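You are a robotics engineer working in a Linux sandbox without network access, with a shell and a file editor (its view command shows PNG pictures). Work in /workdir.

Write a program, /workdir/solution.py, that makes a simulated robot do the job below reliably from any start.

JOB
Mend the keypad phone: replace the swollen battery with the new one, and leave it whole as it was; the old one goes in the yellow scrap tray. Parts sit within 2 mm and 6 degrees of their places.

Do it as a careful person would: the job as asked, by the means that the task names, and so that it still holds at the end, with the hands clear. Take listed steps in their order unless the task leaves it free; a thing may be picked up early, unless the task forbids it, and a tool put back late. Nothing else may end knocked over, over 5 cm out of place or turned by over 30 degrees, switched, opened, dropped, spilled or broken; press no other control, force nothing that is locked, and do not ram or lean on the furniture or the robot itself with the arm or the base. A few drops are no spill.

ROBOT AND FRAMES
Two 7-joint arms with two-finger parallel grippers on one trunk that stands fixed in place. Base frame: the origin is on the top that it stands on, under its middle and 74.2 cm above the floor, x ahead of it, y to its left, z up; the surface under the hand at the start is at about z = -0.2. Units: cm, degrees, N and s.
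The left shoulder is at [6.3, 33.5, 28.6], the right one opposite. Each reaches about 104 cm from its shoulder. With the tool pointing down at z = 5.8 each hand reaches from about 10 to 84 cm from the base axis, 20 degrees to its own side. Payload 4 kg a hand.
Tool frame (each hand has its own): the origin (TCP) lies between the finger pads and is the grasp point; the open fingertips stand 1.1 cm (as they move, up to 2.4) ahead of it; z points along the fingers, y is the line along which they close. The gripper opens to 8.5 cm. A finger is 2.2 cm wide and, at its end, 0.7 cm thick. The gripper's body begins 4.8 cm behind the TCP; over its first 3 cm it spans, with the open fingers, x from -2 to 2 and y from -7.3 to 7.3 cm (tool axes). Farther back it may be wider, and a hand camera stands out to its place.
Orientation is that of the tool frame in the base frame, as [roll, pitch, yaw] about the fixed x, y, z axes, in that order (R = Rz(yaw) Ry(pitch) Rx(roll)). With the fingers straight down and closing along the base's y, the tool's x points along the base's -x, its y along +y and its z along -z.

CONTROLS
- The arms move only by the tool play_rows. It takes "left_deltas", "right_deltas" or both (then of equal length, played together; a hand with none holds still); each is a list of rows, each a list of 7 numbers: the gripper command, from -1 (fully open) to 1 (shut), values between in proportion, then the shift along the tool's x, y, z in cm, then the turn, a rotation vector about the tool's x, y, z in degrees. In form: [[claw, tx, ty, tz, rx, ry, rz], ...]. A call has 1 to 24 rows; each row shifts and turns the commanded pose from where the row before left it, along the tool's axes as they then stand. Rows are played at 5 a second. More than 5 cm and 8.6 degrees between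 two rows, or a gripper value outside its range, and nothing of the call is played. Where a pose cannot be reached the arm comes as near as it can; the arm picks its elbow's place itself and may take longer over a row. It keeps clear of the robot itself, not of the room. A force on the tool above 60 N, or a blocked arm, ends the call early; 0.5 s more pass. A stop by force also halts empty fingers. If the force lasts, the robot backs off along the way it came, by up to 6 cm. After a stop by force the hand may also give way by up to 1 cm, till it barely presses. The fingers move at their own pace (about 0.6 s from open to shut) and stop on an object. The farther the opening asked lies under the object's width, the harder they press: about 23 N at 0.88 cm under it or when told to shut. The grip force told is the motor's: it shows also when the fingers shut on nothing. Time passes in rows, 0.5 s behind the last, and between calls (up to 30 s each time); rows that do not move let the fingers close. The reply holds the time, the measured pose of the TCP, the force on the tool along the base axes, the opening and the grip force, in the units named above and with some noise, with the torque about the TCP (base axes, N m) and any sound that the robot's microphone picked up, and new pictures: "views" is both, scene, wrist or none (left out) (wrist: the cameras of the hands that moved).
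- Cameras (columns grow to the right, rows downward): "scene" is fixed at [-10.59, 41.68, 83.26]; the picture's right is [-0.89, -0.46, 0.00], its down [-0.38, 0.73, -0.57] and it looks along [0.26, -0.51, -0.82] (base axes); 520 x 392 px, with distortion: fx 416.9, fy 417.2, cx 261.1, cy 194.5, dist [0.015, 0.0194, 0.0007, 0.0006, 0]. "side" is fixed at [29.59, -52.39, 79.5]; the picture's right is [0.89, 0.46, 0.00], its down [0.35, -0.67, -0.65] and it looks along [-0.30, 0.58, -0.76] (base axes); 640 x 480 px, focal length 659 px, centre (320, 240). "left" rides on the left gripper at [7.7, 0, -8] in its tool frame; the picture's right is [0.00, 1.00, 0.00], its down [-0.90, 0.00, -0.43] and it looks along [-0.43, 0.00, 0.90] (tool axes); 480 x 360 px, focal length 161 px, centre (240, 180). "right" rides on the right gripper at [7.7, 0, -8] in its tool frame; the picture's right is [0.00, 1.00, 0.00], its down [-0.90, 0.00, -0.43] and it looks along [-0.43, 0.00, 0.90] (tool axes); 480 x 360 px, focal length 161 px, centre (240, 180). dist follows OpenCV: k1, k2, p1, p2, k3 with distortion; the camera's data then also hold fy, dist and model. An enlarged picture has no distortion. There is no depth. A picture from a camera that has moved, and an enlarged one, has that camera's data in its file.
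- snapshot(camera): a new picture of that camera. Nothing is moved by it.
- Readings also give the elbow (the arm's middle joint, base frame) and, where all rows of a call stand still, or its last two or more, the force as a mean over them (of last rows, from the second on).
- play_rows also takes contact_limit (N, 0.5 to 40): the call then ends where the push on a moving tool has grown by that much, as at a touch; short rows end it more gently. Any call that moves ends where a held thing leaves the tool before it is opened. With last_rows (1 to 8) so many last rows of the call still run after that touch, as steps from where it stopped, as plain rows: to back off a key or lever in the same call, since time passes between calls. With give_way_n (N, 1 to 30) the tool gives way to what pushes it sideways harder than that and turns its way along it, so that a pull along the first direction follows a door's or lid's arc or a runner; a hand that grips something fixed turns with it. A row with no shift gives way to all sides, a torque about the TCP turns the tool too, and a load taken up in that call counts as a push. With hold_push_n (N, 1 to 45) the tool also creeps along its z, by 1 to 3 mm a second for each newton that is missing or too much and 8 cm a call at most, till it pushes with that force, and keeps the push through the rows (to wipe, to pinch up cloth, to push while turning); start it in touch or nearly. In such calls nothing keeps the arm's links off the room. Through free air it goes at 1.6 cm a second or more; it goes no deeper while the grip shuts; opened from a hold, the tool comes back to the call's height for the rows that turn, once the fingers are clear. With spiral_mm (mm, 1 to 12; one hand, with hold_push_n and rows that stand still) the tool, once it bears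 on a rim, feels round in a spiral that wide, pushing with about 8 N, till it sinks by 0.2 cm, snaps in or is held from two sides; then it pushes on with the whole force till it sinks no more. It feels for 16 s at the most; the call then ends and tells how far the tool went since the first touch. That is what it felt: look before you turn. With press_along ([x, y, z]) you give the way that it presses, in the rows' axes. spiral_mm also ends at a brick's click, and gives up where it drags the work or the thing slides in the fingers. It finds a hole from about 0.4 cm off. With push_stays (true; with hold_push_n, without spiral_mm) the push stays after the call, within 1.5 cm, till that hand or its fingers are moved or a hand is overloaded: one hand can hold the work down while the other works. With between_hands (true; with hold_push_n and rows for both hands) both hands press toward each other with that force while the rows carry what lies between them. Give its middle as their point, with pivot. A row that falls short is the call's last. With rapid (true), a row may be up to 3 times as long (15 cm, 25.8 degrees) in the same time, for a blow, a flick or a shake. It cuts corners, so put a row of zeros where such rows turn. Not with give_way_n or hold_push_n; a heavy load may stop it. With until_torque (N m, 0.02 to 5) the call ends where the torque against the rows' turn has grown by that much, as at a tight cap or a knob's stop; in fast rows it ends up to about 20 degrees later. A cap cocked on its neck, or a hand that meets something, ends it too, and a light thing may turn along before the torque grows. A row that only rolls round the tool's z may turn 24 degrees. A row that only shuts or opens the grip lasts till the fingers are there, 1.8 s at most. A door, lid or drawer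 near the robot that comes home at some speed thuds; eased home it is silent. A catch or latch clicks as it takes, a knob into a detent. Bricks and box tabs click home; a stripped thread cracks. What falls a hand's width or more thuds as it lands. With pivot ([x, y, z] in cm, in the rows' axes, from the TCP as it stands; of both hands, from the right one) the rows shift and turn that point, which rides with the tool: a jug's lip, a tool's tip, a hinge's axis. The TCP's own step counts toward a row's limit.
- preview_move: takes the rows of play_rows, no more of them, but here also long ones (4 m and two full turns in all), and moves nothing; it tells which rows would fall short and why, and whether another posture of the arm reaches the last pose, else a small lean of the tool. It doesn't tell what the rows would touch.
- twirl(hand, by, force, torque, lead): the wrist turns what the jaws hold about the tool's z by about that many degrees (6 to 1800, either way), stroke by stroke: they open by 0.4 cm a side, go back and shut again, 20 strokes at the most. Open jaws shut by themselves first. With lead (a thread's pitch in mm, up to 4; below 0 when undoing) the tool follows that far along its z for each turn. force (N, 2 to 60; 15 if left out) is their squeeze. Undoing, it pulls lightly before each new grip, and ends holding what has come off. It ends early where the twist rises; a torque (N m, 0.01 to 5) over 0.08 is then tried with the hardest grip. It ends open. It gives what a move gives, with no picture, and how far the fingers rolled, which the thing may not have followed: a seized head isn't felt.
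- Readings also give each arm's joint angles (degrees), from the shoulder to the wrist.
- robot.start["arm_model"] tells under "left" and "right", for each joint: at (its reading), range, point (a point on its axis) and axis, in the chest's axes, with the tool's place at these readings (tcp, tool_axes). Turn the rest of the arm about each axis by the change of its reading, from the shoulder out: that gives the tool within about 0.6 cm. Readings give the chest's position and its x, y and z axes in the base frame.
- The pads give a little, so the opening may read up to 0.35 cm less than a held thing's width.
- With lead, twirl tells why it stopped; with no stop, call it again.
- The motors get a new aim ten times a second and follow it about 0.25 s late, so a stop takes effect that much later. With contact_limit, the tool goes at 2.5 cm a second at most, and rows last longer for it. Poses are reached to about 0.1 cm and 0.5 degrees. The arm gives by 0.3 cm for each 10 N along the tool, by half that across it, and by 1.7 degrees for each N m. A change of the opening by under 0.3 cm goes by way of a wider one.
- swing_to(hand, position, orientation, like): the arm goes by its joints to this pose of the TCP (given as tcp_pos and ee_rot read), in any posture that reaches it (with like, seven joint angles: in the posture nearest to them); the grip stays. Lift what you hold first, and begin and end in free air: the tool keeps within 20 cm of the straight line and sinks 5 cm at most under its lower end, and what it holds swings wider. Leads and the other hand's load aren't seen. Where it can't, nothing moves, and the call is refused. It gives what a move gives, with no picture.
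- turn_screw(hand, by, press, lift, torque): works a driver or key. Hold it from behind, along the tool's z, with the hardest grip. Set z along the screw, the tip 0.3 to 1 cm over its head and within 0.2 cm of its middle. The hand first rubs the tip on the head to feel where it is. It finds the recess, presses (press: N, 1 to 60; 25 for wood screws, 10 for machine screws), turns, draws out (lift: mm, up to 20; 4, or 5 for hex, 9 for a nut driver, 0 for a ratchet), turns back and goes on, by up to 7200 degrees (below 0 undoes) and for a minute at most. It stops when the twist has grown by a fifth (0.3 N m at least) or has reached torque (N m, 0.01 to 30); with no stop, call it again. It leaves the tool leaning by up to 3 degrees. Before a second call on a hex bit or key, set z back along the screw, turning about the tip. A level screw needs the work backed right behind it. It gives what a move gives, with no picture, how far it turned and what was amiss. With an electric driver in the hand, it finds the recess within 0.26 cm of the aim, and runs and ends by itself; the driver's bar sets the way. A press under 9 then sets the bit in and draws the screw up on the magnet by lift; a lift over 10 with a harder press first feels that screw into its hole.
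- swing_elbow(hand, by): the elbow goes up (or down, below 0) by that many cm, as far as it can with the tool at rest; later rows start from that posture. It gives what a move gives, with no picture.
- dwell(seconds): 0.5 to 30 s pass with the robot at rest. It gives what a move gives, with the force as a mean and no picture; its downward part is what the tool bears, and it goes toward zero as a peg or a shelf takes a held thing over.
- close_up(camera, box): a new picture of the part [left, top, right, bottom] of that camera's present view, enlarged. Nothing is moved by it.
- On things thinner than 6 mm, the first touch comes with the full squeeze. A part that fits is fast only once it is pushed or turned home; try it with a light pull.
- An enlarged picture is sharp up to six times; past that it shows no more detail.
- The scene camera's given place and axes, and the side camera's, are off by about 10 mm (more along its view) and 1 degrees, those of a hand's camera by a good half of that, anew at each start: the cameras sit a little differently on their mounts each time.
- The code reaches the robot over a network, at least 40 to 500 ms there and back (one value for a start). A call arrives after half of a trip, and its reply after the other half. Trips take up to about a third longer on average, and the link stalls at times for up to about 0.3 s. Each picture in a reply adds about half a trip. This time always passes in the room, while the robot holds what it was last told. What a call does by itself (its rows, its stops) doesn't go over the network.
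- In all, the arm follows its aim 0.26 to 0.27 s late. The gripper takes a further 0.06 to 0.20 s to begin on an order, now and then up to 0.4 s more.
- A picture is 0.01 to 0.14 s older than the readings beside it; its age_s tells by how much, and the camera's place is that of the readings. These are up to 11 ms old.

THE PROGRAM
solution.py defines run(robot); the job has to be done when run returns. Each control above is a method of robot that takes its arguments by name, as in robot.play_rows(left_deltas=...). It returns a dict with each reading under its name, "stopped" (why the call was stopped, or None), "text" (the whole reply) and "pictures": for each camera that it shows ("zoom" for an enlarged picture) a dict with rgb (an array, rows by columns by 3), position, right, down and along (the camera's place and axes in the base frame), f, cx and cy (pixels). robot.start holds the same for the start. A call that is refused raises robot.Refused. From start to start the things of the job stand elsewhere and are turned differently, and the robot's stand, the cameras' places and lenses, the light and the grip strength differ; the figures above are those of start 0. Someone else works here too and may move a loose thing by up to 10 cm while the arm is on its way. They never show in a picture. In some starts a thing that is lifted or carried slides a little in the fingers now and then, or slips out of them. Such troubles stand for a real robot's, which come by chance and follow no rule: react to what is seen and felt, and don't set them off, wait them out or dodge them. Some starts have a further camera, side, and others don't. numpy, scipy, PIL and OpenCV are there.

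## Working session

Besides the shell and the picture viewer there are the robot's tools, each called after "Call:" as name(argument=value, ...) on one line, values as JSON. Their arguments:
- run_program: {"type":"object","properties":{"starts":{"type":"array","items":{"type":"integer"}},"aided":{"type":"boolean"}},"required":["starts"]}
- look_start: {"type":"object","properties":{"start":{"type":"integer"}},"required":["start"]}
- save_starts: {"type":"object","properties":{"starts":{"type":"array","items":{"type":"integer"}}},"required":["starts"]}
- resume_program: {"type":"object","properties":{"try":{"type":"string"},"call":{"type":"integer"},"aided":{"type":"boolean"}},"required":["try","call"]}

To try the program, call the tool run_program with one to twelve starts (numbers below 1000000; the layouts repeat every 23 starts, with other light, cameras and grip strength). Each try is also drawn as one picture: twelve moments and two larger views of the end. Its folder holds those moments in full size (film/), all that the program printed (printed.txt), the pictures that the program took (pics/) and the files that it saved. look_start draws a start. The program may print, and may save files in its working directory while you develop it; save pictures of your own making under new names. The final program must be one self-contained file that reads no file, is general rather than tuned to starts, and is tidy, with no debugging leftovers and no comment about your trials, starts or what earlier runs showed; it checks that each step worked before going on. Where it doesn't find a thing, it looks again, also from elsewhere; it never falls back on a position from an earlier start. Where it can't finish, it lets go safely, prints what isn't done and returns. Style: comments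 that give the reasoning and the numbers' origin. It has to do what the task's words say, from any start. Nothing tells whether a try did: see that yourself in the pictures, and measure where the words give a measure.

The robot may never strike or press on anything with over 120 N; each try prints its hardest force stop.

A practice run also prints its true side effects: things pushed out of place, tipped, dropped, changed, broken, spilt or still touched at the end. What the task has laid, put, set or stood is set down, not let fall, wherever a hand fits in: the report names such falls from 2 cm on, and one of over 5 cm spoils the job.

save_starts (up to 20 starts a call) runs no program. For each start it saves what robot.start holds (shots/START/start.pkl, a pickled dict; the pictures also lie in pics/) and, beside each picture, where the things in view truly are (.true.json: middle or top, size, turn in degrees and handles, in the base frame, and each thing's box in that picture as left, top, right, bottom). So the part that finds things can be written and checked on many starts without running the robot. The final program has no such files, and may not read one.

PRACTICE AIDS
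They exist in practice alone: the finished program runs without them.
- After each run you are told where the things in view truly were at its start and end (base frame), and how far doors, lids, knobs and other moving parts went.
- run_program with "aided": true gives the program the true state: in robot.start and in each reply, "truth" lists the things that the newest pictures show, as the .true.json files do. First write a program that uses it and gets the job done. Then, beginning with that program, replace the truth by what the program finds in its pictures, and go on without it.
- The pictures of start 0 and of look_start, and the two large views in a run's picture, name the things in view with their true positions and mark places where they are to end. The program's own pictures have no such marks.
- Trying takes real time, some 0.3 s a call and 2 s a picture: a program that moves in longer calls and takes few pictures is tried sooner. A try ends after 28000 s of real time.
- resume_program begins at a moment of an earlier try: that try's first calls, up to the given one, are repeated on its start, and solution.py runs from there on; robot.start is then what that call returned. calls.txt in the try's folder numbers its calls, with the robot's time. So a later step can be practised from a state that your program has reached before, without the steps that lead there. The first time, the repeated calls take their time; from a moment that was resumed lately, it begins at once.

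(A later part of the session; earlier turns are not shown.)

```bash
cd /workdir; cat src/b_vision.py
```

```text
# ---------------------------------------------------------------- seeing

# How far a thing may be off a guess (x, y, z, roll, pitch, yaw in its own axes).
LOOSE = (2, 2, 1, 8, 8, 10)
LEVEL = (2, 2, 1, 1e-3, 1e-3, 10)
LYING = (2, 2, 1e-3, 1e-3, 1e-3, 10)
GRIPPED = (1, 0.3, 0.3, 2, 6, 2)


def camera_pose(picture):
    return np.vstack([np.column_stack([picture[key] for key in ('right', 'down', 'along', 'position')]), [0, 0, 0, 1]])


class View:
    """One picture of a hand camera, sorted into the colours that tell the things apart."""

    def __init__(self, picture, tool, gap, mount):
        self.given = camera_pose(picture)
        self.focal, self.centre = picture['f'], np.array([picture['cx'], picture['cy']], float)
        self.tool, self.gap = tool, gap
        self.colours = self.sort_colours(cv2.GaussianBlur(picture['rgb'].astype(np.float32), (0, 0), 0.7))
        self.set_mount(mount)

    @staticmethod
    def sort_colours(rgb):
        """Maps from 0 to 1. The teal mat, (0.65, 1, 1.05) in white light, is the reference
        that takes out brightness and colour cast."""
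        teal = (rgb[..., 1:].min(axis=2) > 1.2 * rgb[..., 0]) & (rgb[..., 1] > 25)
        mat = np.median(rgb[teal], axis=0) if teal.mean() > 0.005 else np.float32([72, 111, 116])
        r, g, b = np.moveaxis(rgb / mat * np.float32([0.65, 1, 1.05]), 2, 0) + 0.02
        warm, blue, light = (r - g) / (r + g), b / g, (r + g + b) / 3
        # warm is -0.2 on the mat, 0 on grey and over 0.2 on the phone; blue is 1 on all of
        # these, 0.7 on the wooden bench and 0.4 on the tray; light is 0.7 on the grey pad.
        neutral = ramp(abs(warm), 0.12, 0.06) * ramp(blue, 0.72, 0.85)
        return dict(teal=ramp(warm, -0.08, -0.15) * ramp(blue, 0.85, 0.95),
                    solid=ramp(warm, -0.19, 0.05) * ramp(blue, 0.72, 0.85),
                    red=ramp(warm, -0.1, 0.25) * ramp(blue, 0.72, 0.85),
                    yellow=ramp(blue, 0.65, 0.48) * ramp(warm, -0.02, 0.04),
                    gold=ramp(blue, 0.92, 0.7) * ramp(warm, 0.25, 0.15) * ramp(light, 0.4, 0.6),
                    white=neutral * ramp(light, 0.7, 1.3),
                    grey=neutral * ramp(light, 0.4, 0.75))

    def set_mount(self, mount):
        """mount is the camera's true pose in its given one. Also marks what the gripper hides."""
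        self.camera = self.given @ mount
        self.open = np.ones(self.colours['red'].shape, np.float32)
        for low, high in hand_boxes(self.gap)[0]:
            corners = apply(self.tool, box_corners(np.subtract(low, 0.15), np.add(high, 0.15)))
            cv2.fillConvexPoly(self.open, cv2.convexHull(self.project(corners).astype(np.int32)), 0.0)

    def hide(self, kind, pose):
        """Marks what a thing in the foreground hides."""
        corners = apply(pose, box_corners(kind.box[0] - 0.15, kind.box[1] + 0.15))
        cv2.fillConvexPoly(self.open, cv2.convexHull(self.project(corners).astype(np.int32)), 0.0)

    def project(self, points, camera=None):
        camera = self.camera if camera is None else camera
        local = (points - camera[:3, 3]) @ camera[:3, :3]
        return self.centre + self.focal * local[..., :2] / np.maximum(local[..., 2:], 0.5)

    @staticmethod
    def sample(image, pixels):
        """Pixel coordinates count from the picture's corner, OpenCV's from the first pixel's middle."""
        return cv2.remap(image, (pixels - 0.5).astype(np.float32), None, cv2.INTER_LINEAR)

    def share(self, colour, pose, spots):
        """Mean of a colour over spots of a thing; nan where they cannot be seen."""
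        pixels = self.project(apply(pose, spots))[None]
        seen = self.sample(self.open, pixels) > 0.99
        return float(self.sample(self.colours[colour], pixels)[seen].mean()) if seen.mean() > 0.3 else np.nan

    def shows(self, kind, pose):
        """By how much the least clear of the kind's signs is met there; below 0 where one is not."""
        margins = [sense * (self.share(colour, pose, spots) - bound) for colour, spots, sense, bound in kind.signs]
        return float(np.nan_to_num(margins, nan=-1).min())

    def outline(self, kind, pose):
        """Points on the thing, 0.2 cm apart, that form its outline here, and the outline's normals."""
        flat = [self.project(apply(pose, block)).astype(np.float32) for block in kind.blocks]
        hulls = [cv2.convexHull(pixels, returnPoints=False)[:, 0] for pixels in flat]
        points, normals = [], []
        for block, pixels, hull in zip(kind.blocks, flat, hulls):
            others = [p[h] for p, h in zip(flat, hulls) if p is not pixels]
            for a, b in zip(hull, np.roll(hull, -1)):
                du, dv = pixels[b] - pixels[a]
                count = round(np.linalg.norm(block[b] - block[a]) / 0.2)
                for part in (np.arange(count) + 0.5) / max(count, 1):
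                    pixel = tuple(map(float, pixels[a] + part * (pixels[b] - pixels[a])))
                    if all(cv2.pointPolygonTest(other, pixel, True) < -0.5 for other in others):
                        points.append(block[a] + part * (block[b] - block[a]))
                        normals.append(np.array([dv, -du]) / np.hypot(du, dv))
        return np.array(points), np.array(normals)

    def edge_marks(self, kind, pose, reach):
        """For each outline point the place, within reach (cm), where the thing's colour ends."""
        points, normals = self.outline(kind, pose)
        scale = self.focal / np.linalg.norm(pose[:3, 3] - self.camera[:3, 3])
        span = max(reach * scale, 2.5)
        steps = np.arange(-span - 2, span + 2.1, 0.5)
        lines = self.project(apply(pose, points))[:, None] + steps[:, None] * normals[:, None]
        colour, seen = self.sample(self.colours[kind.colour], lines), self.sample(self.open, lines) > 0.99
        fall = (colour[:, :-8] - colour[:, 8:]) * seen[:, :-8] * seen[:, 8:]
        best = np.argmax(fall * (1 - 0.3 * (steps[4:-4] / span) ** 2), axis=1)
        rows = np.arange(len(points))
        # The edge is the centre of the fall over the four pixels round the steepest place.
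        drops = np.maximum(-np.diff(colour[rows[:, None], best[:, None] + np.arange(9)]), 0) + 1e-9
        shift = steps[best] + drops @ (0.25 + 0.5 * np.arange(8)) / drops.sum(axis=1)
        good = fall[rows, best] > 0.3
        pixels = self.project(apply(pose, points)) + shift[:, None] * normals
        return Marks(points[good], pixels[good], normals[good] / scale, int(seen[:, len(steps) // 2].sum()))

    def search(self, kind, height, area, count=3):
        """Best places for the thing's top, a rectangle of its colour with none round it, in a
        map of the area (x0, y0, x1, y1) at that height."""
        cell, (length, width) = 0.2, kind.size[:2]
        xs, ys = np.arange(area[0] - 7, area[2] + 7, cell), np.arange(area[1] - 7, area[3] + 7, cell)
        pixels = self.project(np.dstack([*np.meshgrid(xs, ys), np.full((len(ys), len(xs)), height)]))
        seen = self.sample(self.open, pixels)
        colour = self.sample(self.colours[kind.colour], pixels) * seen
        half = int((np.hypot(length, width) / 2 + 1.2) / cell)
        u, v = np.meshgrid(*[cell * np.arange(-half, half + 1)] * 2)
        scores, turns = [], np.arange(0, 180, 6)
        for c, s in zip(np.cos(np.radians(turns)), np.sin(np.radians(turns))):
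            beyond = np.maximum(abs(c * u + s * v) - length / 2, abs(c * v - s * u) - width / 2)
            means = []
            for part in (beyond < 0, (beyond > 0.2) & (beyond < 1)):
                kernel = (part / part.sum()).astype(np.float32)
                means.append(cv2.filter2D(colour, -1, kernel) / np.maximum(cv2.filter2D(seen, -1, kernel), 0.6))
            scores.append(means[0] - means[1])
        x, y = np.meshgrid(xs, ys)
        turn = turns[np.argmax(scores, axis=0)]
        score = np.max(scores, axis=0) * ((x >= area[0]) & (x <= area[2]) & (y >= area[1]) & (y <= area[3]))
        for _ in range(count):
            at = np.unravel_index(score.argmax(), score.shape)
            if score[at] < 0.25:
                return
            yield pose_of(x[at], y[at], height - kind.size[2], yaw=turn[at])
            score[np.hypot(x - x[at], y - y[at]) < 2] = 0


@dataclass
class Marks:
    """Edges found in one view; the normals are scaled so that misses come out in cm."""
    points: np.ndarray
    pixels: np.ndarray
    normals: np.ndarray
    looked_for: int

    def misses(self, view, pose, camera=None):
        return ((view.project(apply(pose, self.points), camera) - self.pixels) * self.normals).sum(axis=1)


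def solve(misses, spread, scatter):
    """Least squares in which misses far over scatter (cm) count little and the unknowns are
    expected within their spread. Misses along an edge go together, hence the weight of a third."""
    def terms(x):
        miss = misses(x * spread) / scatter
        return np.r_[np.sign(miss) * np.sqrt(np.log1p(miss ** 2)) / 3, x]
    return least_squares(terms, np.zeros(len(spread)), method='lm', max_nfev=200).x * spread


def fit(kind, guess, views, spread, reach=0.8):
    """Draws the thing's outline onto the edges in the views. spread tells how far it may be off
    the guess, in its own axes. Returns the pose and the share of the outline that matches."""
    pose = guess
    for reach in (reach, reach / 2, 0.2, 0.12):
        marks = [view.edge_marks(kind, pose, reach) for view in views]
        if sum(len(m.points) for m in marks) < 15:
            return guess, 0.0

        def misses(change):
            return np.concatenate([m.misses(v, guess @ pose_of(*change)) for m, v in zip(marks, views)])
        change = solve(misses, np.array(spread, float), reach / 3)
        pose = guess @ pose_of(*change)
    return pose, (abs(misses(change)) < 0.1).sum() / max(sum(m.looked_for for m in marks), 40)


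def calibrate(kind, views, poses):
    """The camera's mounting error, from views of one thing that lies flat on the mat; poses
    are the fits to the single views. Returns it, the thing's pose and the worst view's misfit."""
    # The cameras sit some 0.5 cm and 0.5 degrees off; the thing's place is left free.
    spread = np.array([0.7] * 3 + [0.7] * 3 + [5, 5, 10])
    for _ in range(2):
        marks = [view.edge_marks(kind, pose, 0.15) for view, pose in zip(views, poses)]

        def unpack(x):
            return pose_of(*x[:6]), pose_of(*(poses[0][:2, 3] + x[6:8]), yaw=heading(poses[0]) + x[8])

        def misses(x):
            mount, pose = unpack(x)
            return [m.misses(view, pose, view.given @ mount) for m, view in zip(marks, views)]
        x = least_squares(lambda x: np.r_[np.concatenate(misses(x)), 0.1 * x / spread], np.zeros(9),
                          loss='soft_l1', f_scale=0.05).x
        (mount, pose), misfit = unpack(x), max(np.percentile(abs(m), 75) if len(m) else 1 for m in misses(x))
        poses = [pose] * len(views)
        for view in views:
            view.set_mount(mount)
    return mount, pose, misfit


def recognise(kind, guess, view):
    """The thing's pose if the view shows it within some 3 cm of the guess, else None."""
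    x, y, z = guess[:3, 3]
    starts = itertools.chain([guess], view.search(kind, z + kind.size[2], (x - 3, y - 3, x + 3, y + 3)))
    for start in starts:
        # The outline is much the same either way round; where the signs are too, the guess decides.
        ways = sorted([start, start @ pose_of(yaw=180)], key=lambda way: apart(way, guess)[1])
        fits = [fit(kind, way, [view], LOOSE) for way in ways]
        clearness = [view.shows(kind, pose) if match > 0.6 else -1 for pose, match in fits]
        pose, match = fits[clearness[1] > max(clearness[0] + 0.15, 0)]
        if match > 0.6 and view.shows(kind, pose) > 0:
            # One view tells a tilt poorly, so a level pose that fits as well is preferred.
            level, level_match = fit(kind, pose_of(*pose[:3, 3], yaw=heading(pose)), [view], LEVEL)
            return level if level_match > match - 0.1 else pose
    return None


def find_mat(view):
    """The mat's extent (x0, y0, x1, y1): the largest teal patch of the bench."""
    x, y = np.meshgrid(np.arange(-15, 45, 0.25), np.arange(-45, 45, 0.25))
    teal = view.sample(view.colours['teal'], view.project(np.dstack([x, y, 0 * x]))) > 0.5
    count, labels = cv2.connectedComponents(cv2.morphologyEx(teal.astype(np.uint8), cv2.MORPH_CLOSE, np.ones((3, 3))))
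    if count < 2:
        raise GiveUp('the work mat is not in sight')
    mat = labels == 1 + np.bincount(labels[labels > 0] - 1).argmax()
    return x[mat].min(), y[mat].min(), np.percentile(x[mat], 99.5), y[mat].max()
```

```bash
cd /workdir; cat src/c_arm.py src/d_plan.py
```

```text
# ---------------------------------------------------------------- moving
# A stance is a tool pose as [x, y, z, roll, pitch, yaw] with the yaw not wrapped, so that
# blending two stances turns the wrist the way that stays within its range.

UPPER_ARM, FOREARM, WRIST_TO_TCP = 42.1, 31.4, 31.0
APPROACH = 6.0    # from this far back the camera sees a thing whole between the open fingers


def stance_axes(stances):
    return Rotation.from_euler('xyz', np.asarray(stances)[..., 3:], degrees=True).as_matrix()


def backed(stance, distance=APPROACH):
    """The stance drawn back along the fingers."""
    return stance - np.r_[distance * stance_axes(stance)[:, 2], 0, 0, 0]


def raised(stance, height):
    return stance + np.r_[height * UP, 0, 0, 0]


def blend(stances, step=1.5, turn=8.0):
    """The way through the stances, in steps of at most so many cm and degrees."""
    way = [stances[0]]
    for a, b in zip(stances, stances[1:]):
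        count = np.ceil(max(np.linalg.norm(b[:3] - a[:3]) / step, abs(b[3:] - a[3:]).sum() / turn))
        way.extend(np.linspace(a, b, int(count) + 1)[1:])
    return np.array(way)


class Link:
    """The robot with its newest readings and the sounds heard since they were last cleared."""

    def __init__(self, robot):
        self.robot, self.readings, self.heard = robot, robot.start, ''

    def call(self, control, **arguments):
        try:
            reply = getattr(self.robot, control)(**arguments)
        except self.robot.Refused as refusal:
            raise Setback(f'{control} was refused: {refusal}') from refusal
        if 'left_tcp_pos' in reply:
            self.readings = reply
        self.heard += ' '.join(line for line in reply['text'].splitlines() if 'heard' in line)
        return reply


class Arm:
    def __init__(self, link, name):
        self.link, self.name = link, name
        self.side = 1 if name == 'left' else -1
        self.shoulder = np.array([6.0, 33.0 * self.side, 28.6])
        self.opening = 8.5
        self.held = None      # the kind between the fingers
        self.grip = None      # the tool's pose in that thing's frame
        self.lens = link.readings['pictures'][name]
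        self.camera_in_tool = np.linalg.inv(self.tool) @ camera_pose(self.lens)
        self.mount, self.calibrated = np.eye(4), False

    def reading(self, name):
        return np.array(self.link.readings[f'{self.name}_{name}'], float)

    @property
    def tool(self):
        return pose_of(*self.reading('tcp_pos'), *self.reading('ee_rot'))

    @property
    def stance(self):
        return self.stance_for(self.tool, self.reading('joint angles')[6])

    def azimuth(self, wrist):
        return np.degrees(np.arctan2(wrist[..., 1] - self.shoulder[1], wrist[..., 0] - self.shoulder[0]))

    def stance_for(self, tool, last_joint=15.0):
        """The stance of a tool pose, with the last joint within half a turn of last_joint. With the
        elbow up, that joint stands at the angle between azimuth and yaw."""
        roll, pitch, yaw = Rotation.from_matrix(tool[:3, :3]).as_euler('xyz', degrees=True)
        middle = self.azimuth(apply(tool, -WRIST_TO_TCP * UP)) - self.side * last_joint
        return np.r_[tool[:3, 3], roll % 360, pitch, middle + wrap(yaw - middle)]

    def postures(self, stances):
        """Joint angles with the elbow straight up."""
        axes = stance_axes(stances)
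        wrist = stances[:, :3] - WRIST_TO_TCP * axes[:, :, 2]
        span = np.linalg.norm(wrist - self.shoulder, axis=1)
        inner = np.arccos(np.clip((UPPER_ARM ** 2 + span ** 2 - FOREARM ** 2) / (2 * UPPER_ARM * span), -1, 1))
        bend = np.arccos(np.clip((span ** 2 - UPPER_ARM ** 2 - FOREARM ** 2) / (2 * UPPER_ARM * FOREARM), -1, 1))
        slope = np.arccos((wrist[:, 2] - self.shoulder[2]) / span) - inner
        azimuth = np.radians(self.azimuth(wrist))
        # The forearm's axes: its z runs along it, its y along the elbow's hinge.
        forearm = Rotation.from_euler('ZY', np.column_stack([azimuth, slope + bend])).as_matrix()
        roll, pitch, spin = Rotation.from_matrix(forearm.transpose(0, 2, 1) @ axes).as_euler('ZYZ', degrees=True).T
        twist = stances[:, 5] - np.degrees(azimuth)
        twist += wrap(180 - spin - twist)
        return np.column_stack([-self.side * np.degrees(azimuth), np.degrees(slope), 0 * span, np.degrees(bend),
                                self.side * roll, pitch, -self.side * twist])

    def joint_room(self, stances):
        """Degrees left to the nearest limit. The elbow bends to 145, and the wrist should not go
        straight. Past 150 on the last joint the arm swings its elbow out instead, which clears
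        the wall behind the bench for some 30 degrees more."""
        angles = self.postures(stances)[:, [3, 5, 6]]
        return min((angles - [20, 7, -150]).min(), ([144.5, 110, 183] - angles).min())

    def swing(self, stance):
        """By the joints to a stance in free air; this also brings the arm into its elbow-up posture."""
        posture = self.postures(stance[None])[0]
        self.link.call('swing_to', hand=self.name, position=stance[:3].tolist(),
                       orientation=wrap(stance[3:]).tolist(), like=posture.tolist())
        if abs(self.reading('joint angles') - posture).max() > 15:
            raise Setback(f'the {self.name} arm did not come into its posture')

    def play(self, steps, **options):
        """Plays the steps; True if they ended at a touch."""
        rows = [[1 - self.opening / 4.25, *map(float, step)] for step in steps]
        for first in range(0, len(rows), 24):
            stopped = self.link.call('play_rows', **{f'{self.name}_deltas': rows[first:first + 24]}, **options)['stopped']
            if self.held and not self.grips(self.held):
                kind, self.held = self.held, None
                raise Dropped(kind, self.tool @ np.linalg.inv(self.grip))
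            if stopped and not options:
                raise Setback(f'the {self.name} arm was stopped: {stopped}')
            if stopped:
                return True
        return False

    def follow(self, stances, step=3.0, touch=None):
        """Goes through the stances by step cm a row. With touch (N) it ends where it meets something."""
        poses = [pose_of(*stance) for stance in blend([self.stance, *stances], step)]
        changes = [np.linalg.inv(a) @ b for a, b in zip(poses, poses[1:])]
        steps = [[*change[:3, 3], *Rotation.from_matrix(change[:3, :3]).as_rotvec(degrees=True)] for change in changes]
        touched = self.play(steps, **({'contact_limit': touch} if touch else {}))
        if not touched and np.linalg.norm(self.stance[:3] - stances[-1][:3]) > 1.5:
            raise Setback(f'the {self.name} arm fell short of its aim')
        return touched

    def settle(self, stance, tolerance=0.07):
        """The joints stick by about 0.1 cm; damped corrections work that off."""
        for _ in range(6):
            error = stance - self.stance
            if abs(error[:3]).max() < tolerance and abs(error[3:]).max() < 0.6:
                return
            self.follow([self.stance + error * (1 if abs(error[:3]).max() > 0.3 else 0.7)], step=0.5)

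    def lower(self, stance, force=4.0):
        """Feels straight down to the stance and up to 0.4 cm past it, steering out sideways drift
        as it goes. Returns how far over the stance it touched; -inf if it touched nothing."""
        unloaded = self.reading('force')[2]
        for _ in range(25):
            height = self.stance[2] - stance[2]
            if height < -0.4:
                break
            aim = self.stance + 0.7 * (stance - self.stance)
            aim[2] = self.stance[2] - max(0.3, height - 0.9)
            if self.follow([aim], step=0.12, touch=force) or self.reading('force')[2] - unloaded > force:
                return self.stance[2] - stance[2]
        return -np.inf

    def nudge(self, shift):
        """A small slow shift along the base axes. Against something firm, 0.1 cm makes about 3 N."""
        count = int(np.ceil(np.linalg.norm(shift) / 0.1))
        self.play([[*np.array(shift) @ self.tool[:3, :3] / count, 0, 0, 0]] * count)

    def hold_down(self, force):
        """From a touch, bears straight down with about that force. Returns how far it aims below."""
        depth = 0.0
        while depth < 1.5 and (missing := force - self.reading('force')[2]) > 3:
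            self.nudge(-missing / 40 * UP)
            depth += missing / 40
        return depth

    def open(self, gap):
        self.held = None
        if abs(gap - self.opening) > 0.05:
            self.opening = gap
            self.play([[0] * 6])

    def close_on(self, kind, grip):
        """Asking for 1 cm under the width gives the full squeeze."""
        self.opening = kind.size[1] - 1.0
        self.play([[0] * 6] * 2)
        if not self.grips(kind):
            raise Setback(f"the fingers closed to {self.reading('finger_gap')} cm, not on the {kind.name}")
        self.held, self.grip = kind, grip

    def grips(self, kind):
        return abs(self.reading('finger_gap') - kind.size[1]) < 0.45 and self.reading('finger_force') > 5

    def look(self, kind=None, pose=None, margin=2.5):
        """The whole view, or a close-up of a thing at that pose; None if that is out of the view."""
        height, width = self.lens['rgb'].shape[:2]
        middle, half = np.array([width, height]) / 2, width / 2
        if kind is not None:
            corners = apply(pose, box_corners(kind.box[0] - [margin, margin, 0], kind.box[1] + [margin, margin, 0]))
            local = apply(np.linalg.inv(self.tool @ self.camera_in_tool @ self.mount), corners)
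            pixels = self.lens['f'] * local[:, :2] / np.maximum(local[:, 2:], 1) + [self.lens['cx'], self.lens['cy']]
            middle = (pixels.min(axis=0) + pixels.max(axis=0)) / 2
            half = np.clip((np.ptp(pixels, axis=0) * [1, width / height]).max() / 2, width / 12, width / 2)
        halves = np.array([half, half * height / width])
        middle = np.clip(middle, halves, [width, height] - halves)
        box = [int(round(edge)) for edge in (*(middle - halves), *(middle + halves))]
        picture = self.link.call('close_up', camera=self.name, box=box)['pictures']['zoom']
        return View(picture, self.tool, self.reading('finger_gap'), self.mount)


# ---------------------------------------------------------------- planning

# The robot's own trunk: the plate that juts out over the mat and the mast on it, then the
# pedestal and the arms' feet as (x, y, radius, top).
TRUNK_BOXES = [((-11, -2.8, 6.8), (8.3, 2.8, 9.8)), ((-11, -2.2, 9), (2.2, 2.2, 70))]
TRUNK_COLUMNS = [(0, 0, 5.4, 8), (6, 33, 4.8, 36), (6, -33, 4.8, 36)]
ROOMY, TIGHT = 0.7, 0.15    # clearances that a plan should have, and must have


@functools.cache
def hand_points(gap):
    """Points on the hand's surface, closer together on its small parts."""
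    points = []
    for low, high in sum(hand_boxes(gap), []):
        spacing = 0.8 if np.subtract(high, low).max() < 4 else 1.8
        grid = np.array(list(itertools.product(*[np.linspace(a, b, int((b - a) / spacing) + 2) for a, b in zip(low, high)])))
        points.append(grid[box_distance(grid, low, high) > -1e-6])
    return np.vstack(points)


def carried(stances, points):
    """Points of the tool frame at each of the stances."""
    return np.einsum('nij,mj->nmi', stance_axes(stances), points) + stances[:, None, :3]


def grip_pose(kind, shift, lean, turn=0, tips=None):
    """The tool in the thing's frame, gripping across it. The lower corner of the 2.2 cm wide
    fingertips comes to the height tips."""
    height = (kind.tips if tips is None else tips) + 1.1 * abs(np.sin(np.radians(lean)))
    return pose_of(shift, 0, height, 180, lean, turn) @ pose_of(z=-finger_reach(kind.size[1]))


def open_gap(kind):
    return kind.size[1] + 1.1


# Taking the cover off. The right hand grips its far half with the tips just over the seam, which
# is 0.9 cm up. The left leans in from beyond the lens, its tips either side of the lens on the
# phone's top; that leaves over 1 cm between the hands.
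PULL_GRIP = grip_pose(PHONE, 3.0, 0, tips=1.1)
HOLDER = pose_of(-3.3, 0, 1.7, 180, 33, 180) @ pose_of(-1.1, 0, -2.4)
HOLDER_GAP = 2.6


@dataclass
class Move:
    arm: Arm
    grip: np.ndarray
    goal: np.ndarray


class Bench:
    """What lies where, and which moves have room."""

    def __init__(self, mat):
        self.mat = mat
        self.lies = {}

    def beneath(self, pose):
        """The things that a part at this pose lies in or on."""
        return [kind for kind, there in self.lies.items()
                if box_distance(apply(np.linalg.inv(there), pose[:3, 3])[:2], kind.box[0][:2], kind.box[1][:2]) < 0]

    def distance(self, kind, points, level=False):
        local = apply(np.linalg.inv(self.lies[kind]), points)
        outside = box_distance(local[..., :2], kind.box[0][:2], kind.box[1][:2])
        if level:
            return outside
        if kind is TRAY:
            outside = abs(outside + 0.3) - 0.3
        over = local[..., 2] - kind.size[2]
        return np.hypot(np.maximum(outside, 0), np.maximum(over, 0)) + np.minimum(np.maximum(outside, over), 0)

    def fixed_distance(self, points):
        """Distance from the trunk and from the leaflet, which leans back by 35 degrees from behind
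        the mat. Both are known to about 0.4 cm."""
        x, y, z = np.moveaxis(points, -1, 0)
        distances = [box_distance(points, *box).min() for box in TRUNK_BOXES]
        distances += [np.maximum(np.hypot(x - a, y - b) - radius, z - top).min() for a, b, radius, top in TRUNK_COLUMNS]
        return min(*distances, (0.82 * (self.mat[2] + 0.8 - x) + 0.57 * z).min()) - 0.4

    def room(self, arm, stances, gap, but=()):
        """The hand's least clearance on the way through the stances; 4 degrees left in a joint
        count as 1 cm."""
        way = blend(stances, 2.0, 15.0)
        joints = arm.joint_room(way) / 4
        if joints < -1:
            return joints
        points = carried(way, hand_points(round(float(gap), 1))).reshape(-1, 3)
        low = points[points[:, 2] < points[:, 2].min() + 5]
        other_hand = box_distance(points * [1, -arm.side, 1], PARK[:3] - [7, 8, 2], PARK[:3] + [11, 8, 40]).min()
        return min(joints, self.fixed_distance(points), other_hand,
                   *[self.distance(kind, low).min() for kind in self.lies if kind not in but])

    def room_to_grip(self, arm, kind, pose, grip):
        stance = arm.stance_for(pose @ grip)
        supports = [other for other in self.beneath(pose) if other is not TRAY]    # its walls do count
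        return self.room(arm, [backed(stance), stance], open_gap(kind), [kind, *supports])

    def is_free(self, kind, pose, margin):
        """Whether the thing could lie flat on the mat there with that margin to all others."""
        spots = apply(pose, kind.footprint())
        on_mat = (spots[:, :2] > self.mat[:2]).all() and (spots[:, :2] < self.mat[2:]).all()
        return (on_mat and self.fixed_distance(spots) > -0.4
                and all(self.distance(other, spots, level=True).min() > margin for other in self.lies if other is not kind))

    def free_places(self, kind, near, margin, turns):
        """Free places on the mat, nearest first; 20 degrees of turn count as 1 cm."""
        xs, ys = np.arange(self.mat[0], self.mat[2], 1.0), np.arange(self.mat[1], self.mat[3], 1.0)
        places = sorted(itertools.product(xs, ys, turns),
                        key=lambda p: np.hypot(p[0] - near[0, 3], p[1] - near[1, 3]) + abs(p[2]) / 20)
        for x, y, turn in places:
            if all(self.distance(other, np.array([x, y, 0]), level=True) > margin + kind.size[1] / 2
                   for other in self.lies if other is not kind):
                pose = pose_of(x, y, yaw=heading(near) + turn)
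                if self.is_free(kind, pose, margin):
                    yield pose

    def route(self, arm, kind, grip, start, end):
        """A carry from one stance to above another, or None. It stays just 0.6 cm over whatever
        is below, so that a part that slips lands flat and close by."""
        underside = apply(np.linalg.inv(grip), kind.footprint(margin=1.5))
        bends = [np.r_[x, y, (start + end)[2:] / 2] for x in (17, 19.5, 14) for y in np.linspace(start[1], end[1], 3)]
        routes = []
        for stances in [[start, end]] + [[start, bend, end] for bend in bends]:
            way = blend(stances, 1.0)
            points = carried(way, underside)
            below = np.zeros(len(way))
            for other, there in self.lies.items():
                if other is not kind:
                    over = self.distance(other, points, level=True).min(axis=1) < 0.3
                    below = np.maximum(below, over * (there[2, 3] + other.size[2]))
            lowest = carried(way, apply(np.linalg.inv(grip), kind.footprint()))[..., 2].min(axis=1)
            below[0] = max(below[0], lowest[0])
            along = np.r_[0, np.cumsum(np.linalg.norm(np.diff(way[:, :2], axis=0), axis=1))]
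            height = (below - abs(along - along[:, None])).max(axis=1) + 0.6
            way[:, 2] += height - lowest
            routes.append((along[-1] + 3 * height.max(), way))
        routes.sort(key=lambda route: route[0])
        rooms = []
        for _, way in routes:
            rooms.append(self.room(arm, way, kind.size[1], self.lies))
            if rooms[-1] > min(ROOMY, self.room(arm, way[:1], kind.size[1], self.lies) - 0.05,
                               self.room(arm, way[-1:], kind.size[1], self.lies) - 0.05) and rooms[-1] > 0:
                return way
        return routes[np.argmax(rooms)][1] if max(rooms) > 0 else None

    def can_carry(self, arm, kind, grip, start, goal, wanted):
        return (self.room_to_grip(arm, kind, goal, grip) > wanted
                and self.route(arm, kind, grip, start, arm.stance_for(goal @ grip)) is not None)

    def plan(self, kind, goals, arms, grips=None):
        """The first grip and goal for which a hand has room at both ends and between, or None."""
        pose, goals = self.lies[kind], list(goals)
        choices = [(arm, grip_pose(kind, shift, lean, turn))
                   for shift, lean in grips or kind.grips for arm in arms for turn in (0, 180)]
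        for wanted in (ROOMY, TIGHT):
            for arm, grip in choices:
                if self.room_to_grip(arm, kind, pose, grip) > wanted:
                    for goal in goals:
                        if self.can_carry(arm, kind, grip, arm.stance_for(pose @ grip), goal, wanted):
                            return Move(arm, grip, goal)
        return None

    def free_way(self, arm, goal):
        """A way for the empty hand: straight if that is clear, else higher and by the mat's middle."""
        start, gap = arm.stance, arm.opening
        ways = [[start, goal]]
        for rise, ahead in itertools.product((0, 5, 10), (False, True)):
            vias = [raised(end, max(start[2], goal[2]) + rise - end[2]) for end in (start, goal)]
            if ahead:
                vias = [np.r_[max(via[0], 17), via[1:]] for via in vias]
            ways += [[start, *vias, goal], [start, vias[0], np.r_[18, sum(vias)[1:] / 2], vias[1], goal]]
        wanted = min(1.5, self.room(arm, [start], gap), self.room(arm, [goal], gap)) - 0.1
        rooms = []
        for way in ways:
            rooms.append(self.room(arm, way, gap))
            if rooms[-1] >= wanted:
                return way[1:]
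        if max(rooms) < 0:
            raise Setback(f'there is no free way for the {arm.name} hand')
        return ways[np.argmax(rooms)][1:]
```

```bash
cd /workdir; cat src/e_job.py src/z_debug.py
```

```text
# ---------------------------------------------------------------- the job

# Stances of the left hand; those of the right are their mirror images.
PARK = np.array([28, 35, 27, 180, 0, 0.0])    # beside the mat, its camera turned away
LOOKOUTS = np.array([[17, 2, 26, 180, 0, -180], [19, -12, 20, 180, 0, -180],
                     [19, 13, 20, 180, 0, -180], [20, 6, 20, 180, 0, -100.0]])
# Where the phone suits both hands: the right wrist's range, the left elbow's, the trunk's plate
# and the leaflet hem it in from four sides. The others are for when something lies in the way.
WORK_PLACES = [pose_of(16.6 + x, -4.8 + y, yaw=-115 + turn)
               for turn in (0, -4) for y in (0, -1, 1, 2) for x in (0, 0.6, -0.6)]
TRIES = 3


def mirrored(stance, arm):
    return stance * [1, arm.side, 1, 1, 1, arm.side]


class Job:
    def __init__(self, robot):
        self.link = Link(robot)
        self.left, self.right = Arm(self.link, 'left'), Arm(self.link, 'right')
        self.arm = None       # the arm over the mat; the other one is parked
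        self.bench = None
        self.phone = PHONE    # or OPEN_PHONE
        self.home = None      # where the phone was picked up from

    # ------------------------------------------------------------ looking

    def travel(self, stance):
        self.arm.follow(self.bench.free_way(self.arm, stance))

    def call_in(self, arm):
        """Makes this the working arm."""
        if self.arm is not arm:
            self.park()
            arm.open(8.5)
            arm.swing(mirrored(LOOKOUTS[0], arm))
            self.arm = arm
        if self.bench is None:
            self.bench = Bench(find_mat(arm.look()))
        if not arm.calibrated:
            self.calibrate()

    def park(self):
        if self.arm is not None:
            self.travel(np.r_[20, self.arm.side * 2, 22, 180, 0, np.clip(self.arm.stance[5], -180, 180)])
            self.arm.swing(mirrored(PARK, self.arm))
            self.arm = None

    def calibrate(self):
        """Five views of the phone, shifted and turned against each other, fix the camera's mounting
        to about 0.05 cm. They agree only if the phone lay still all along."""
        arm, kind = self.arm, self.phone
        for _ in range(4):
            x, y = self.find(kind)[:2, 3]
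            views, poses = [], []
            for stance in [LOOKOUTS[0]] + [np.r_[x_at, np.clip(arm.side * y + shift, -20, 14), 14, 180, 0, yaw]
                                           for x_at, shift, yaw in ((20, -9, -180), (20, 9, -180),
                                                                    (np.clip(x + 2, 16, 20), 10, -80),
                                                                    (np.clip(x + 2, 16, 20), 1, -60))]:
                self.travel(mirrored(stance, arm))
                views.append(arm.look(kind, self.bench.lies[kind], margin=3))
                poses.append(recognise(kind, self.bench.lies[kind], views[-1]))
                if poses[-1] is None:
                    break
            else:
                mount, pose, misfit = calibrate(kind, views, poses)
                if misfit < 0.1:
                    arm.mount, arm.calibrated, self.bench.lies[kind] = mount, True, pose
                    return
        raise Setback(f'the {arm.name} camera could not be calibrated')

    def see(self, kind, guess):
        """Looks for the thing near the guess without moving; notes and returns its pose, or None."""
        view = self.arm.look(kind, guess)
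        if self.arm.held:
            view.hide(self.arm.held, self.arm.tool @ np.linalg.inv(self.arm.grip))
        pose = recognise(kind, guess, view)
        if pose is None:
            return None
        # A view tells a distance to about 2 per cent; what the thing rests on tells it exactly.
        floor = max([other.floor for other in self.bench.beneath(pose) if other is not kind], default=0)
        if abs(pose[2, 3] - floor) < 0.02 * np.linalg.norm(pose[:3, 3] - view.camera[:3, 3]) and tilt(pose) < 1:
            pose = fit(kind, pose_of(*pose[:2, 3], floor, yaw=heading(pose)), [view], LYING)[0]
        self.bench.lies[kind] = pose
        return pose

    def search(self, kind):
        """Looks for the thing all over the mat and its border without moving."""
        last = self.bench.lies.get(kind, pose_of())
        area = np.add(self.bench.mat, (-3, -5, 2, 5))
        for guess in self.arm.look().search(kind, np.clip(last[2, 3], 0, 1) + kind.size[2], area, count=4):
            if apart(guess, last)[1] > 90:
                guess = guess @ pose_of(yaw=180)
            if (pose := self.see(kind, guess)) is not None:
                return pose
        return None

    def find(self, kind):
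        """Looks where the thing was last seen, then everywhere from one lookout after another."""
        if kind in self.bench.lies and (pose := self.see(kind, self.bench.lies[kind])) is not None:
            return pose
        for lookout in LOOKOUTS:
            self.travel(mirrored(lookout, self.arm))
            if (pose := self.search(kind)) is not None:
                return pose
        raise Setback(f'the {kind.name} is not to be seen')

    def survey(self, *kinds):
        self.travel(mirrored(LOOKOUTS[0], self.arm))
        for kind in kinds:
            self.find(kind)

    # ------------------------------------------------------------ handling

    def take(self, kind, plan, find=None):
        """Grips the thing as plan() says. It is looked at from just above first; if it is not
        where the plan had it, the plan is made anew."""
        for _ in range(5):
            move, planned = plan(), self.bench.lies[kind]
            if move is None:
                raise Setback(f'no hand has room to move the {kind.name}')
            self.call_in(move.arm)
            self.arm.open(open_gap(kind))
            hover = backed(self.arm.stance_for(planned @ move.grip))
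            self.travel(hover)
            pose = (find or self.find)(kind)
            shift, turn = apart(pose, planned)
            if shift < 0.6 and turn < 4 and abs(self.arm.stance - hover)[:3].max() < 1:
                break
        else:
            raise Setback(f'the {kind.name} is not seen twice at the same place')
        stance = self.arm.stance_for(pose @ move.grip, self.arm.reading('joint angles')[6])
        # The open fingertips stand higher than they will when closed, so a touch is no floor.
        clear = backed(stance, kind.size[2] + 0.6)
        if self.arm.follow([backed(stance, APPROACH - 1), clear], step=0.5, touch=6):
            raise Setback(f'the fingers met something over the {kind.name}')
        self.arm.settle(clear, 0.12)
        if self.arm.follow([stance], step=0.15, touch=4):
            if self.arm.stance[2] - stance[2] > 0.3:
                raise Setback(f'the fingers met something beside the {kind.name}')
            self.arm.nudge(0.15 * UP)
        else:
            self.arm.settle(stance, 0.1)
        self.arm.close_on(kind, np.linalg.inv(pose) @ self.arm.tool)
        return move

    def carry(self, goal):
        """Brings the held thing to just above the goal; returns the stance that sets it down."""
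        arm = self.arm
        end = arm.stance_for(goal @ arm.grip)
        way = self.bench.route(arm, arm.held, arm.grip, arm.stance, end)
        if way is None:
            raise Setback(f'there is no free way for the {arm.held.name}')
        arm.follow(way[:1], step=0.4)
        arm.follow(way, step=1.5)
        return end

    def release(self):
        arm, kind = self.arm, self.arm.held
        self.bench.lies[kind] = arm.tool @ np.linalg.inv(arm.grip)
        arm.open(kind.size[1] + 0.9)
        arm.follow([backed(arm.stance, 1.5), backed(arm.stance)], step=1.0)

    def set_down(self, stance):
        """The slack allows for a thing that has slid or tipped in the fingers."""
        height = self.arm.lower(stance)
        if not -0.5 < height < 1.0:
            raise Setback(f'the {self.arm.held.name} did not come down on a flat place')
        self.release()

    def let_go(self):
        """After a setback: sets down what is held where it is, and lifts the hand clear."""
        arm = self.arm
        if arm is None:
            return
        if arm.held:
            arm.lower(raised(arm.stance, -(arm.tool @ np.linalg.inv(arm.grip))[2, 3]))
            self.release()
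        elif arm.stance[2] < 8:
            arm.open(max(arm.opening, min(arm.reading('finger_gap') + 1.9, 8.5)))
            arm.follow([backed(arm.stance)], step=1.0)

    def persist(self, step):
        """Runs a step, and after a setback runs it again from a new look."""
        for attempt in range(TRIES):
            try:
                if attempt:
                    self.let_go()
                return step()
            except Dropped as drop:
                print(drop)
                self.bench.lies[drop.kind] = pose_of(*drop.pose[:2, 3], yaw=heading(drop.pose))
            except Setback as setback:
                print(setback)
        raise GiveUp(f'{TRIES} attempts failed')

    # ------------------------------------------------------------ the phone's place

    def suits(self, pose, wanted):
        """Whether the hands have room for all the work on a phone at this pose."""
        bench, left, right = self.bench, self.left, self.right
        parts = [self.phone, *bench.beneath(pose @ BAY)]
        holder = left.stance_for(pose @ HOLDER)
        needs = [(right, COVER, pose @ COVER_SEAT @ grip_pose(COVER, 0, 0)), (right, PHONE, pose @ PULL_GRIP),
                 (left, NEW_BATTERY, pose @ BAY @ grip_pose(NEW_BATTERY, 0, 0))]
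        for arm, kind, tool in needs:
            stance = arm.stance_for(tool)
            if bench.room(arm, [backed(stance), stance], open_gap(kind), parts) < wanted:
                return False
        return self.phone is OPEN_PHONE or bench.room(left, [*self.holder_way(holder), holder], HOLDER_GAP, parts) > wanted

    def move_phone(self, goals):
        move = self.take(self.phone, lambda: self.bench.plan(self.phone, goals(), [self.left, self.right]))
        if self.home is None:
            self.home = self.bench.lies[self.phone]
        self.set_down(self.carry(move.goal))
        self.find(self.phone)

    def present_phone(self):
        """Brings the phone to a place that suits the hands, unless it lies at one."""
        def places():
            free = [place for place in WORK_PLACES if self.bench.is_free(self.phone, place, 1.0)]
            roomy = itertools.islice((place for place in free if self.suits(place, ROOMY)), 2)
            return list(roomy) or [place for place in free if self.suits(place, 2 * TIGHT)]
        for _ in range(3):
            if self.suits(self.bench.lies[self.phone], TIGHT):
                return
            self.move_phone(places)
        raise Setback('the phone does not stay at the work place')

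    # ------------------------------------------------------------ the steps

    def look_round(self):
        for arm in (self.right, self.left):
            if arm is not self.arm:
                arm.swing(mirrored(PARK, arm))
        self.call_in(self.left)
        self.survey(PHONE, TRAY, NEW_BATTERY)
        self.bench.mat = find_mat(self.arm.look())
        battery = self.bench.lies[NEW_BATTERY]
        if battery[2, 3] > STAND.floor / 2:
            self.bench.lies[STAND] = pose_of(*battery[:2, 3], yaw=heading(battery))

    @staticmethod
    def holder_way(holder):
        """The left hand comes in from high beyond the lens, so that it never nears the right."""
        near = raised(backed(holder, 2.5), 1.0)
        return [raised(backed(holder, 6), 10) + [0, 10, 0, 0, 0, 0], raised(backed(holder, 6), 2), near]

    def phone_hangs_on(self, pose):
        """Whether the phone has come up with the cover; pose is where it would then be."""
        view = self.arm.look(PHONE, pose, margin=1.5)
        pose, match = fit(PHONE, pose, [view], (0.2, 0.2, 0.1, 1, 1, 1), reach=0.4)
        return match > 0.5 and view.shows(PHONE, pose) > 0

    def pull_cover(self):
        """Grips the cover, holds the body down with the other hand and pulls till the catch gives."""
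        left, right, bench = self.left, self.right, self.bench
        self.present_phone()
        self.call_in(right)
        self.survey(PHONE, TRAY)
        self.take(PHONE, lambda: Move(right, PULL_GRIP, None) if self.suits(bench.lies[PHONE], TIGHT) else None)
        phone = bench.lies[PHONE]
        holder = left.stance_for(phone @ HOLDER)
        way = self.holder_way(holder)
        left.open(HOLDER_GAP)
        left.swing(way[0])
        try:
            if left.follow([*way[1:], raised(holder, 0.8)], step=0.8, touch=10):
                raise Setback('the left hand met something on its way in')
            if abs(left.lower(holder, force=3)) > 0.4:
                raise Setback("the left hand did not find the phone's top")
            # The catch gives at about 6 N. The pull has the longer lever, so the phone would tip
            # under a light hold. Once the cover is free, the right hand feels next to nothing.
            for force in (20, 27, 34):
                depth = left.hold_down(force)
                right.nudge(0.5 * UP)
                pull = -right.reading('force')[2]
                left.nudge(depth * UP)
                if pull < 2.5:
                    break
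                right.nudge(-0.5 * UP)
            else:
                raise Setback('the cover did not come off')
            self.phone, bench.lies[OPEN_PHONE] = OPEN_PHONE, bench.lies.pop(PHONE)
            right.held, right.grip = COVER, np.linalg.inv(COVER_SEAT) @ right.grip
        finally:
            left.follow([raised(backed(left.stance, 1.0), 0.3), *way[::-1]], step=1.5)
            left.swing(mirrored(PARK, left))

    def lay_aside(self):
        """Sets the held part down on the nearest free place that leaves the fingers room."""
        arm, kind, bench = self.arm, self.arm.held, self.bench
        here = arm.tool @ np.linalg.inv(arm.grip)
        for place in bench.free_places(kind, here, 1.5, (0, -30, 30, -60, 60, -90, 90)):
            if (bench.room_to_grip(arm, kind, place, grip_pose(kind, 0, 0, heading(arm.grip))) > ROOMY
                    and bench.can_carry(arm, kind, arm.grip, arm.stance, place, ROOMY)):
                self.set_down(self.carry(place))
                return self.find(kind)
        raise Setback(f'there is no free place for the {kind.name}')

    def take_cover_off(self):
        if self.phone is PHONE:
            self.pull_cover()
            self.lay_aside()

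    def find_in_bay(self, kind):
        """A seated battery's pose follows from the phone's, which is seen more exactly."""
        seat = self.find(OPEN_PHONE) @ BAY
        if self.is_seated(self.see(kind, seat), seat):
            self.bench.lies[kind] = seat
            return seat
        self.bench.lies.setdefault(kind, seat)
        return self.find(kind)

    @staticmethod
    def is_seated(pose, seat):
        return pose is not None and apart(pose, seat)[0] < 0.35 and apart(pose, seat)[1] < 4 and tilt(pose) < 6

    def is_scrapped(self):
        there = np.linalg.inv(self.bench.lies[TRAY]) @ self.bench.lies[OLD_BATTERY]
        return (abs(apply(there, OLD_BATTERY.footprint())[:, :2]) < TRAY.box[1][:2]).all()

    def scrap_old_battery(self):
        bench = self.bench

        def places():
            tray, turn = bench.lies[TRAY], heading(bench.lies[OLD_BATTERY])
            return [pose_of(*apply(tray, [x, y, 0])[:2], TRAY.floor, yaw=turn + change)
                    for x, y in ((0, 0), (1.5, 0), (-1.5, 0), (0, 1), (0, -1))
                    for change in (-30, 0, -60, 30, -90, 60, 90, -120, 120)]
        self.survey(TRAY)
        self.find_in_bay(OLD_BATTERY)
        if not self.is_scrapped():
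            self.take(OLD_BATTERY, lambda: bench.plan(OLD_BATTERY, places(), [self.right, self.left], [(0, 0)]),
                      self.find_in_bay)
            arm = self.arm
            for _ in range(3):
                tray = bench.lies[TRAY]
                place = next((place for place in places()
                              if bench.can_carry(arm, OLD_BATTERY, arm.grip, arm.stance, place, TIGHT)), None)
                if place is None:
                    raise Setback('the tray is out of reach')
                stance = self.carry(place)
                if self.see(TRAY, tray) is None and self.search(TRAY) is None:
                    raise Setback('the tray is no longer there')
                if apart(bench.lies[TRAY], tray)[0] < 1:
                    break
            self.set_down(stance)
            self.find(OLD_BATTERY)
            self.find(TRAY)
            if not self.is_scrapped():
                raise Setback('the swollen battery is not in the tray')

    def line_up(self, seat):
        """Holds the part over its seat in the phone and returns the stance that seats it. How it
        sits in the fingers is seen 2.5 cm short of there, where no red lies behind its edges."""
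        arm, kind, bench = self.arm, self.arm.held, self.bench
        self.carry(bench.lies[OPEN_PHONE] @ seat @ pose_of(2.5))
        part = arm.tool @ np.linalg.inv(arm.grip)
        part, match = fit(kind, part, [arm.look(kind, part, margin=1.5)], GRIPPED, reach=1.0)
        if match < 0.6:
            raise Setback(f'the {kind.name} is not clearly seen in the fingers')
        arm.grip = np.linalg.inv(part) @ arm.tool
        self.carry(bench.lies[OPEN_PHONE] @ seat)
        view = arm.look(OPEN_PHONE, bench.lies[OPEN_PHONE], margin=1.5)
        view.hide(kind, arm.tool @ np.linalg.inv(arm.grip))
        phone, match = fit(OPEN_PHONE, bench.lies[OPEN_PHONE], [view], LYING, reach=0.6)
        if match < 0.5:
            raise Setback('the phone is not where it was')
        bench.lies[OPEN_PHONE] = phone
        return arm.stance_for(phone @ seat @ arm.grip)

    def press_home(self, stance):
        """Lowers the part and presses it with some 10 N, which lets the chamfers draw it in.
        Returns how far it stands proud: on the rim that is 0.35 cm or more."""
        if self.arm.lower(stance) < -0.45:
            raise Setback('there is no seat under the part')
        self.arm.nudge(-0.35 * UP)
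        return self.arm.stance[2] - stance[2]

    def fetch(self, kind, seat, arms):
        self.present_phone()
        self.take(kind, lambda: self.bench.plan(kind, [self.bench.lies[OPEN_PHONE] @ seat], arms, [(0, 0)]))

    def insert_new_battery(self):
        self.call_in(self.left)
        self.survey(OPEN_PHONE, NEW_BATTERY)
        if not self.is_seated(self.bench.lies[NEW_BATTERY], self.bench.lies[OPEN_PHONE] @ BAY):
            self.fetch(NEW_BATTERY, BAY, [self.left, self.right])
            for _ in range(4):
                if self.press_home(self.line_up(BAY)) < 0.2:
                    break
            else:
                raise Setback('the new battery stays on the rim of the bay')
            self.arm.nudge(0.25 * UP)
            self.release()
            seat = self.find(OPEN_PHONE) @ BAY
            if not self.is_seated(self.find(NEW_BATTERY), seat):
                raise Setback('the new battery does not lie in the bay')
        del self.bench.lies[NEW_BATTERY]

    def put_cover_on(self):
        self.call_in(self.right)
        self.survey(OPEN_PHONE, COVER)
        self.fetch(COVER, COVER_SEAT, [self.right, self.left])
        arm, bench = self.arm, self.bench
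        for _ in range(5):
            # Short of its seat the cover rides on the rim; beyond it, it sinks and can be slid home.
            stance = self.line_up(COVER_SEAT @ pose_of(0.08))
            self.link.heard = ''
            if self.press_home(stance) < 0.2 or 'snap' in self.link.heard:
                if 'snap' not in self.link.heard:
                    arm.nudge(0.25 * UP - 0.4 * bench.lies[OPEN_PHONE][:3, 0])
                    arm.nudge(-0.25 * UP)
                down, grip = arm.stance, COVER_SEAT @ arm.grip
                arm.nudge(1.2 * UP)
                if self.phone_hangs_on(arm.tool @ np.linalg.inv(grip)):
                    self.phone, bench.lies[PHONE] = PHONE, bench.lies.pop(OPEN_PHONE)
                    del bench.lies[COVER]
                    arm.held, arm.grip = PHONE, grip
                    self.set_down(down)
                    return self.find(PHONE)
        raise Setback('the cover does not click')

    def put_phone_back(self):
        if self.home is None:
            return
        self.call_in(self.left)
        self.survey(PHONE, TRAY)
        self.move_phone(lambda: [self.home])
        if apart(self.bench.lies[PHONE], self.home)[0] > 1.5:
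            raise Setback('the phone is not back at its place')


def run(robot):
    job = Job(robot)
    steps = [('find the things', job.look_round),
             ('take the cover off', job.take_cover_off),
             ('put the swollen battery in the tray', job.scrap_old_battery),
             ('put the new battery in', job.insert_new_battery),
             ('put the cover on', job.put_cover_on),
             ('put the phone back', job.put_phone_back),
             ('clear the hands away', job.park)]
    for index, (name, step) in enumerate(steps):
        try:
            job.persist(step)
        except GiveUp as why:
            print(f'Giving up ({why}). Not done:', '; '.join(name for name, _ in steps[index:]))
            try:
                job.let_go()
                job.park()
            except Setback as setback:
                print(setback)
            return
        print('done:', name)


# ================= development logging only =================
import pickle, time as _time, traceback, sys
np.set_printoptions(precision=2, suppress=True, linewidth=200)
_LOG = open('log.txt', 'w'); _SHOTS = []; _T = {}
def log(*a):
    print(*a, file=_LOG, flush=True)
def _p(pose):
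    return 'None' if pose is None else '(%.2f %.2f %.2f | %.1f %.1f %.1f)' % (*pose[:3, 3], *Rotation.from_matrix(pose[:3, :3]).as_euler('xyz', degrees=True))
_NAMES = {'phone': 'red keypad phone', 'open phone': 'red keypad phone', 'cover': 'battery cover', 'scrap tray': 'yellow scrap tray'}
def _truth(kind):
    t = _T.get('truth', {}).get(_NAMES.get(kind.name, kind.name))
    return '' if t is None else 'TRUE (%.1f %.1f %.1f | tilt %s yaw %s)' % (*t['centre'][:2], t['foot_top_z'][0], t['tilt'], t['yaw'])
_call = Link.call
def call(self, control, **k):
    r = _call(self, control, **k); _T['n'] = _T.get('n', 0) + 1
    if 'truth' in r and r.get('pictures'): _T['truth'] = {t['name']: t for t in r['truth']}
    if control == 'close_up': _T['pic'] = r['pictures']['zoom']; return r
    h = k.get('hand') or ('left' if 'left_deltas' in k else 'right')
    extra = [l for l in r['text'].split('\n') if not l.startswith(('time', 'left_', 'right_', 'chest', 'left joints', 'right joints', 'stops so', 'stopped in'))]
    log('  %d %.0fs %s %s' % (_T['n'], r['time'], h[0], control[:5]), *r[h + '_tcp_pos'], '|', *r[h + '_ee_rot'], '|F', r[h + '_force'][2], '|g', r[h + '_finger_gap'], r[h + '_finger_force'], '|J', *[int(v) for v in r[h + '_joint angles']], '|ex', int(r[h + '_elbow'][0]),
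        (r['stopped'] or '').replace('the force on the tool changed by as much as was asked', 'touch').split('; the comm')[0][:150], *extra)
    _T['ex'] = max(_T.get('ex', 0), r[h + '_elbow'][0])
    return r
Link.call = call
_look = Arm.look
def look(self, kind=None, pose=None, **k):
    v = _look(self, kind, pose, **k)
    pic = dict(_T['pic']); pic['rgb'] = cv2.imencode('.png', pic['rgb'])[1]
    _SHOTS.append(dict(pic=pic, tool=v.tool, gap=v.gap, mount=self.mount, arm=self.name, kind=kind and kind.name, pose=pose, held=self.held and self.held.name, grip=self.grip, truth=_T.get('truth'), call=_T['n'], fits=[]))
    log('  %d LOOK #%d' % (_T['n'], len(_SHOTS) - 1), kind and kind.name)
    return v
Arm.look = look
_recognise = recognise
def recognise(kind, guess, view):
    _T['quiet'] = True; pose = _recognise(kind, guess, view); _T['quiet'] = False
    log('    SEE', kind.name, _p(pose), _truth(kind), '' if pose is None else 'match %.2f signs %s' % (_fit(kind, pose, [view], (1e-3,) * 6, .2)[1], np.array([view.share(c, pose, s) for c, s, _, _ in kind.signs])))
    _SHOTS[-1]['fits'].append((kind.name, pose))
    return pose
_fit = fit
def fit(kind, guess, views, spread, reach=0.8):
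    pose, match = _fit(kind, guess, views, spread, reach)
    if not _T.get('quiet'):
        log('    FIT', kind.name, _p(pose), 'from', _p(guess), _truth(kind), 'match %.2f' % match, 'shows %.2f' % views[0].shows(kind, pose)); _SHOTS[-1]['fits'].append((kind.name, pose))
    return pose, match
_calibrate = calibrate
def calibrate(kind, views, poses):
    m, p, mis = _calibrate(kind, views, poses); log('    CAL', _p(m), _p(p), _truth(kind), 'misfit %.3f' % mis); return m, p, mis
def _wrap(cls, name, show=lambda r: r):
    f = getattr(cls, name)
    def g(self, *a, **k):
        t = _time.process_time(); r = f(self, *a, **k); log('   ', name.upper(), show(r), '%.1fs' % (_time.process_time() - t)); return r
    setattr(cls, name, g)
_wrap(Bench, 'plan', lambda m: m and (m.arm.name, _p(m.grip), _p(m.goal)))
_wrap(Arm, 'lower'); _wrap(Arm, 'hold_down'); _wrap(Job, 'press_home'); _wrap(Job, 'phone_hangs_on')
_print = print
def print(*a, **k):
    if 'file' in k: return _print(*a, **k)
    log('##', *a)
    if not str(a[0]).startswith('done'): _print(_T.get('n'), *a)
_run = run
def run(robot):
    t = _time.process_time()
    try: _run(robot)
    except Exception: _print(traceback.format_exc()[-700:]); log(traceback.format_exc())
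    _print('cpu %.0f looks %d elbow %.0f' % (_time.process_time() - t, len(_SHOTS), _T['ex']))
    pickle.dump(_SHOTS, open('shots.pkl', 'wb'))
```

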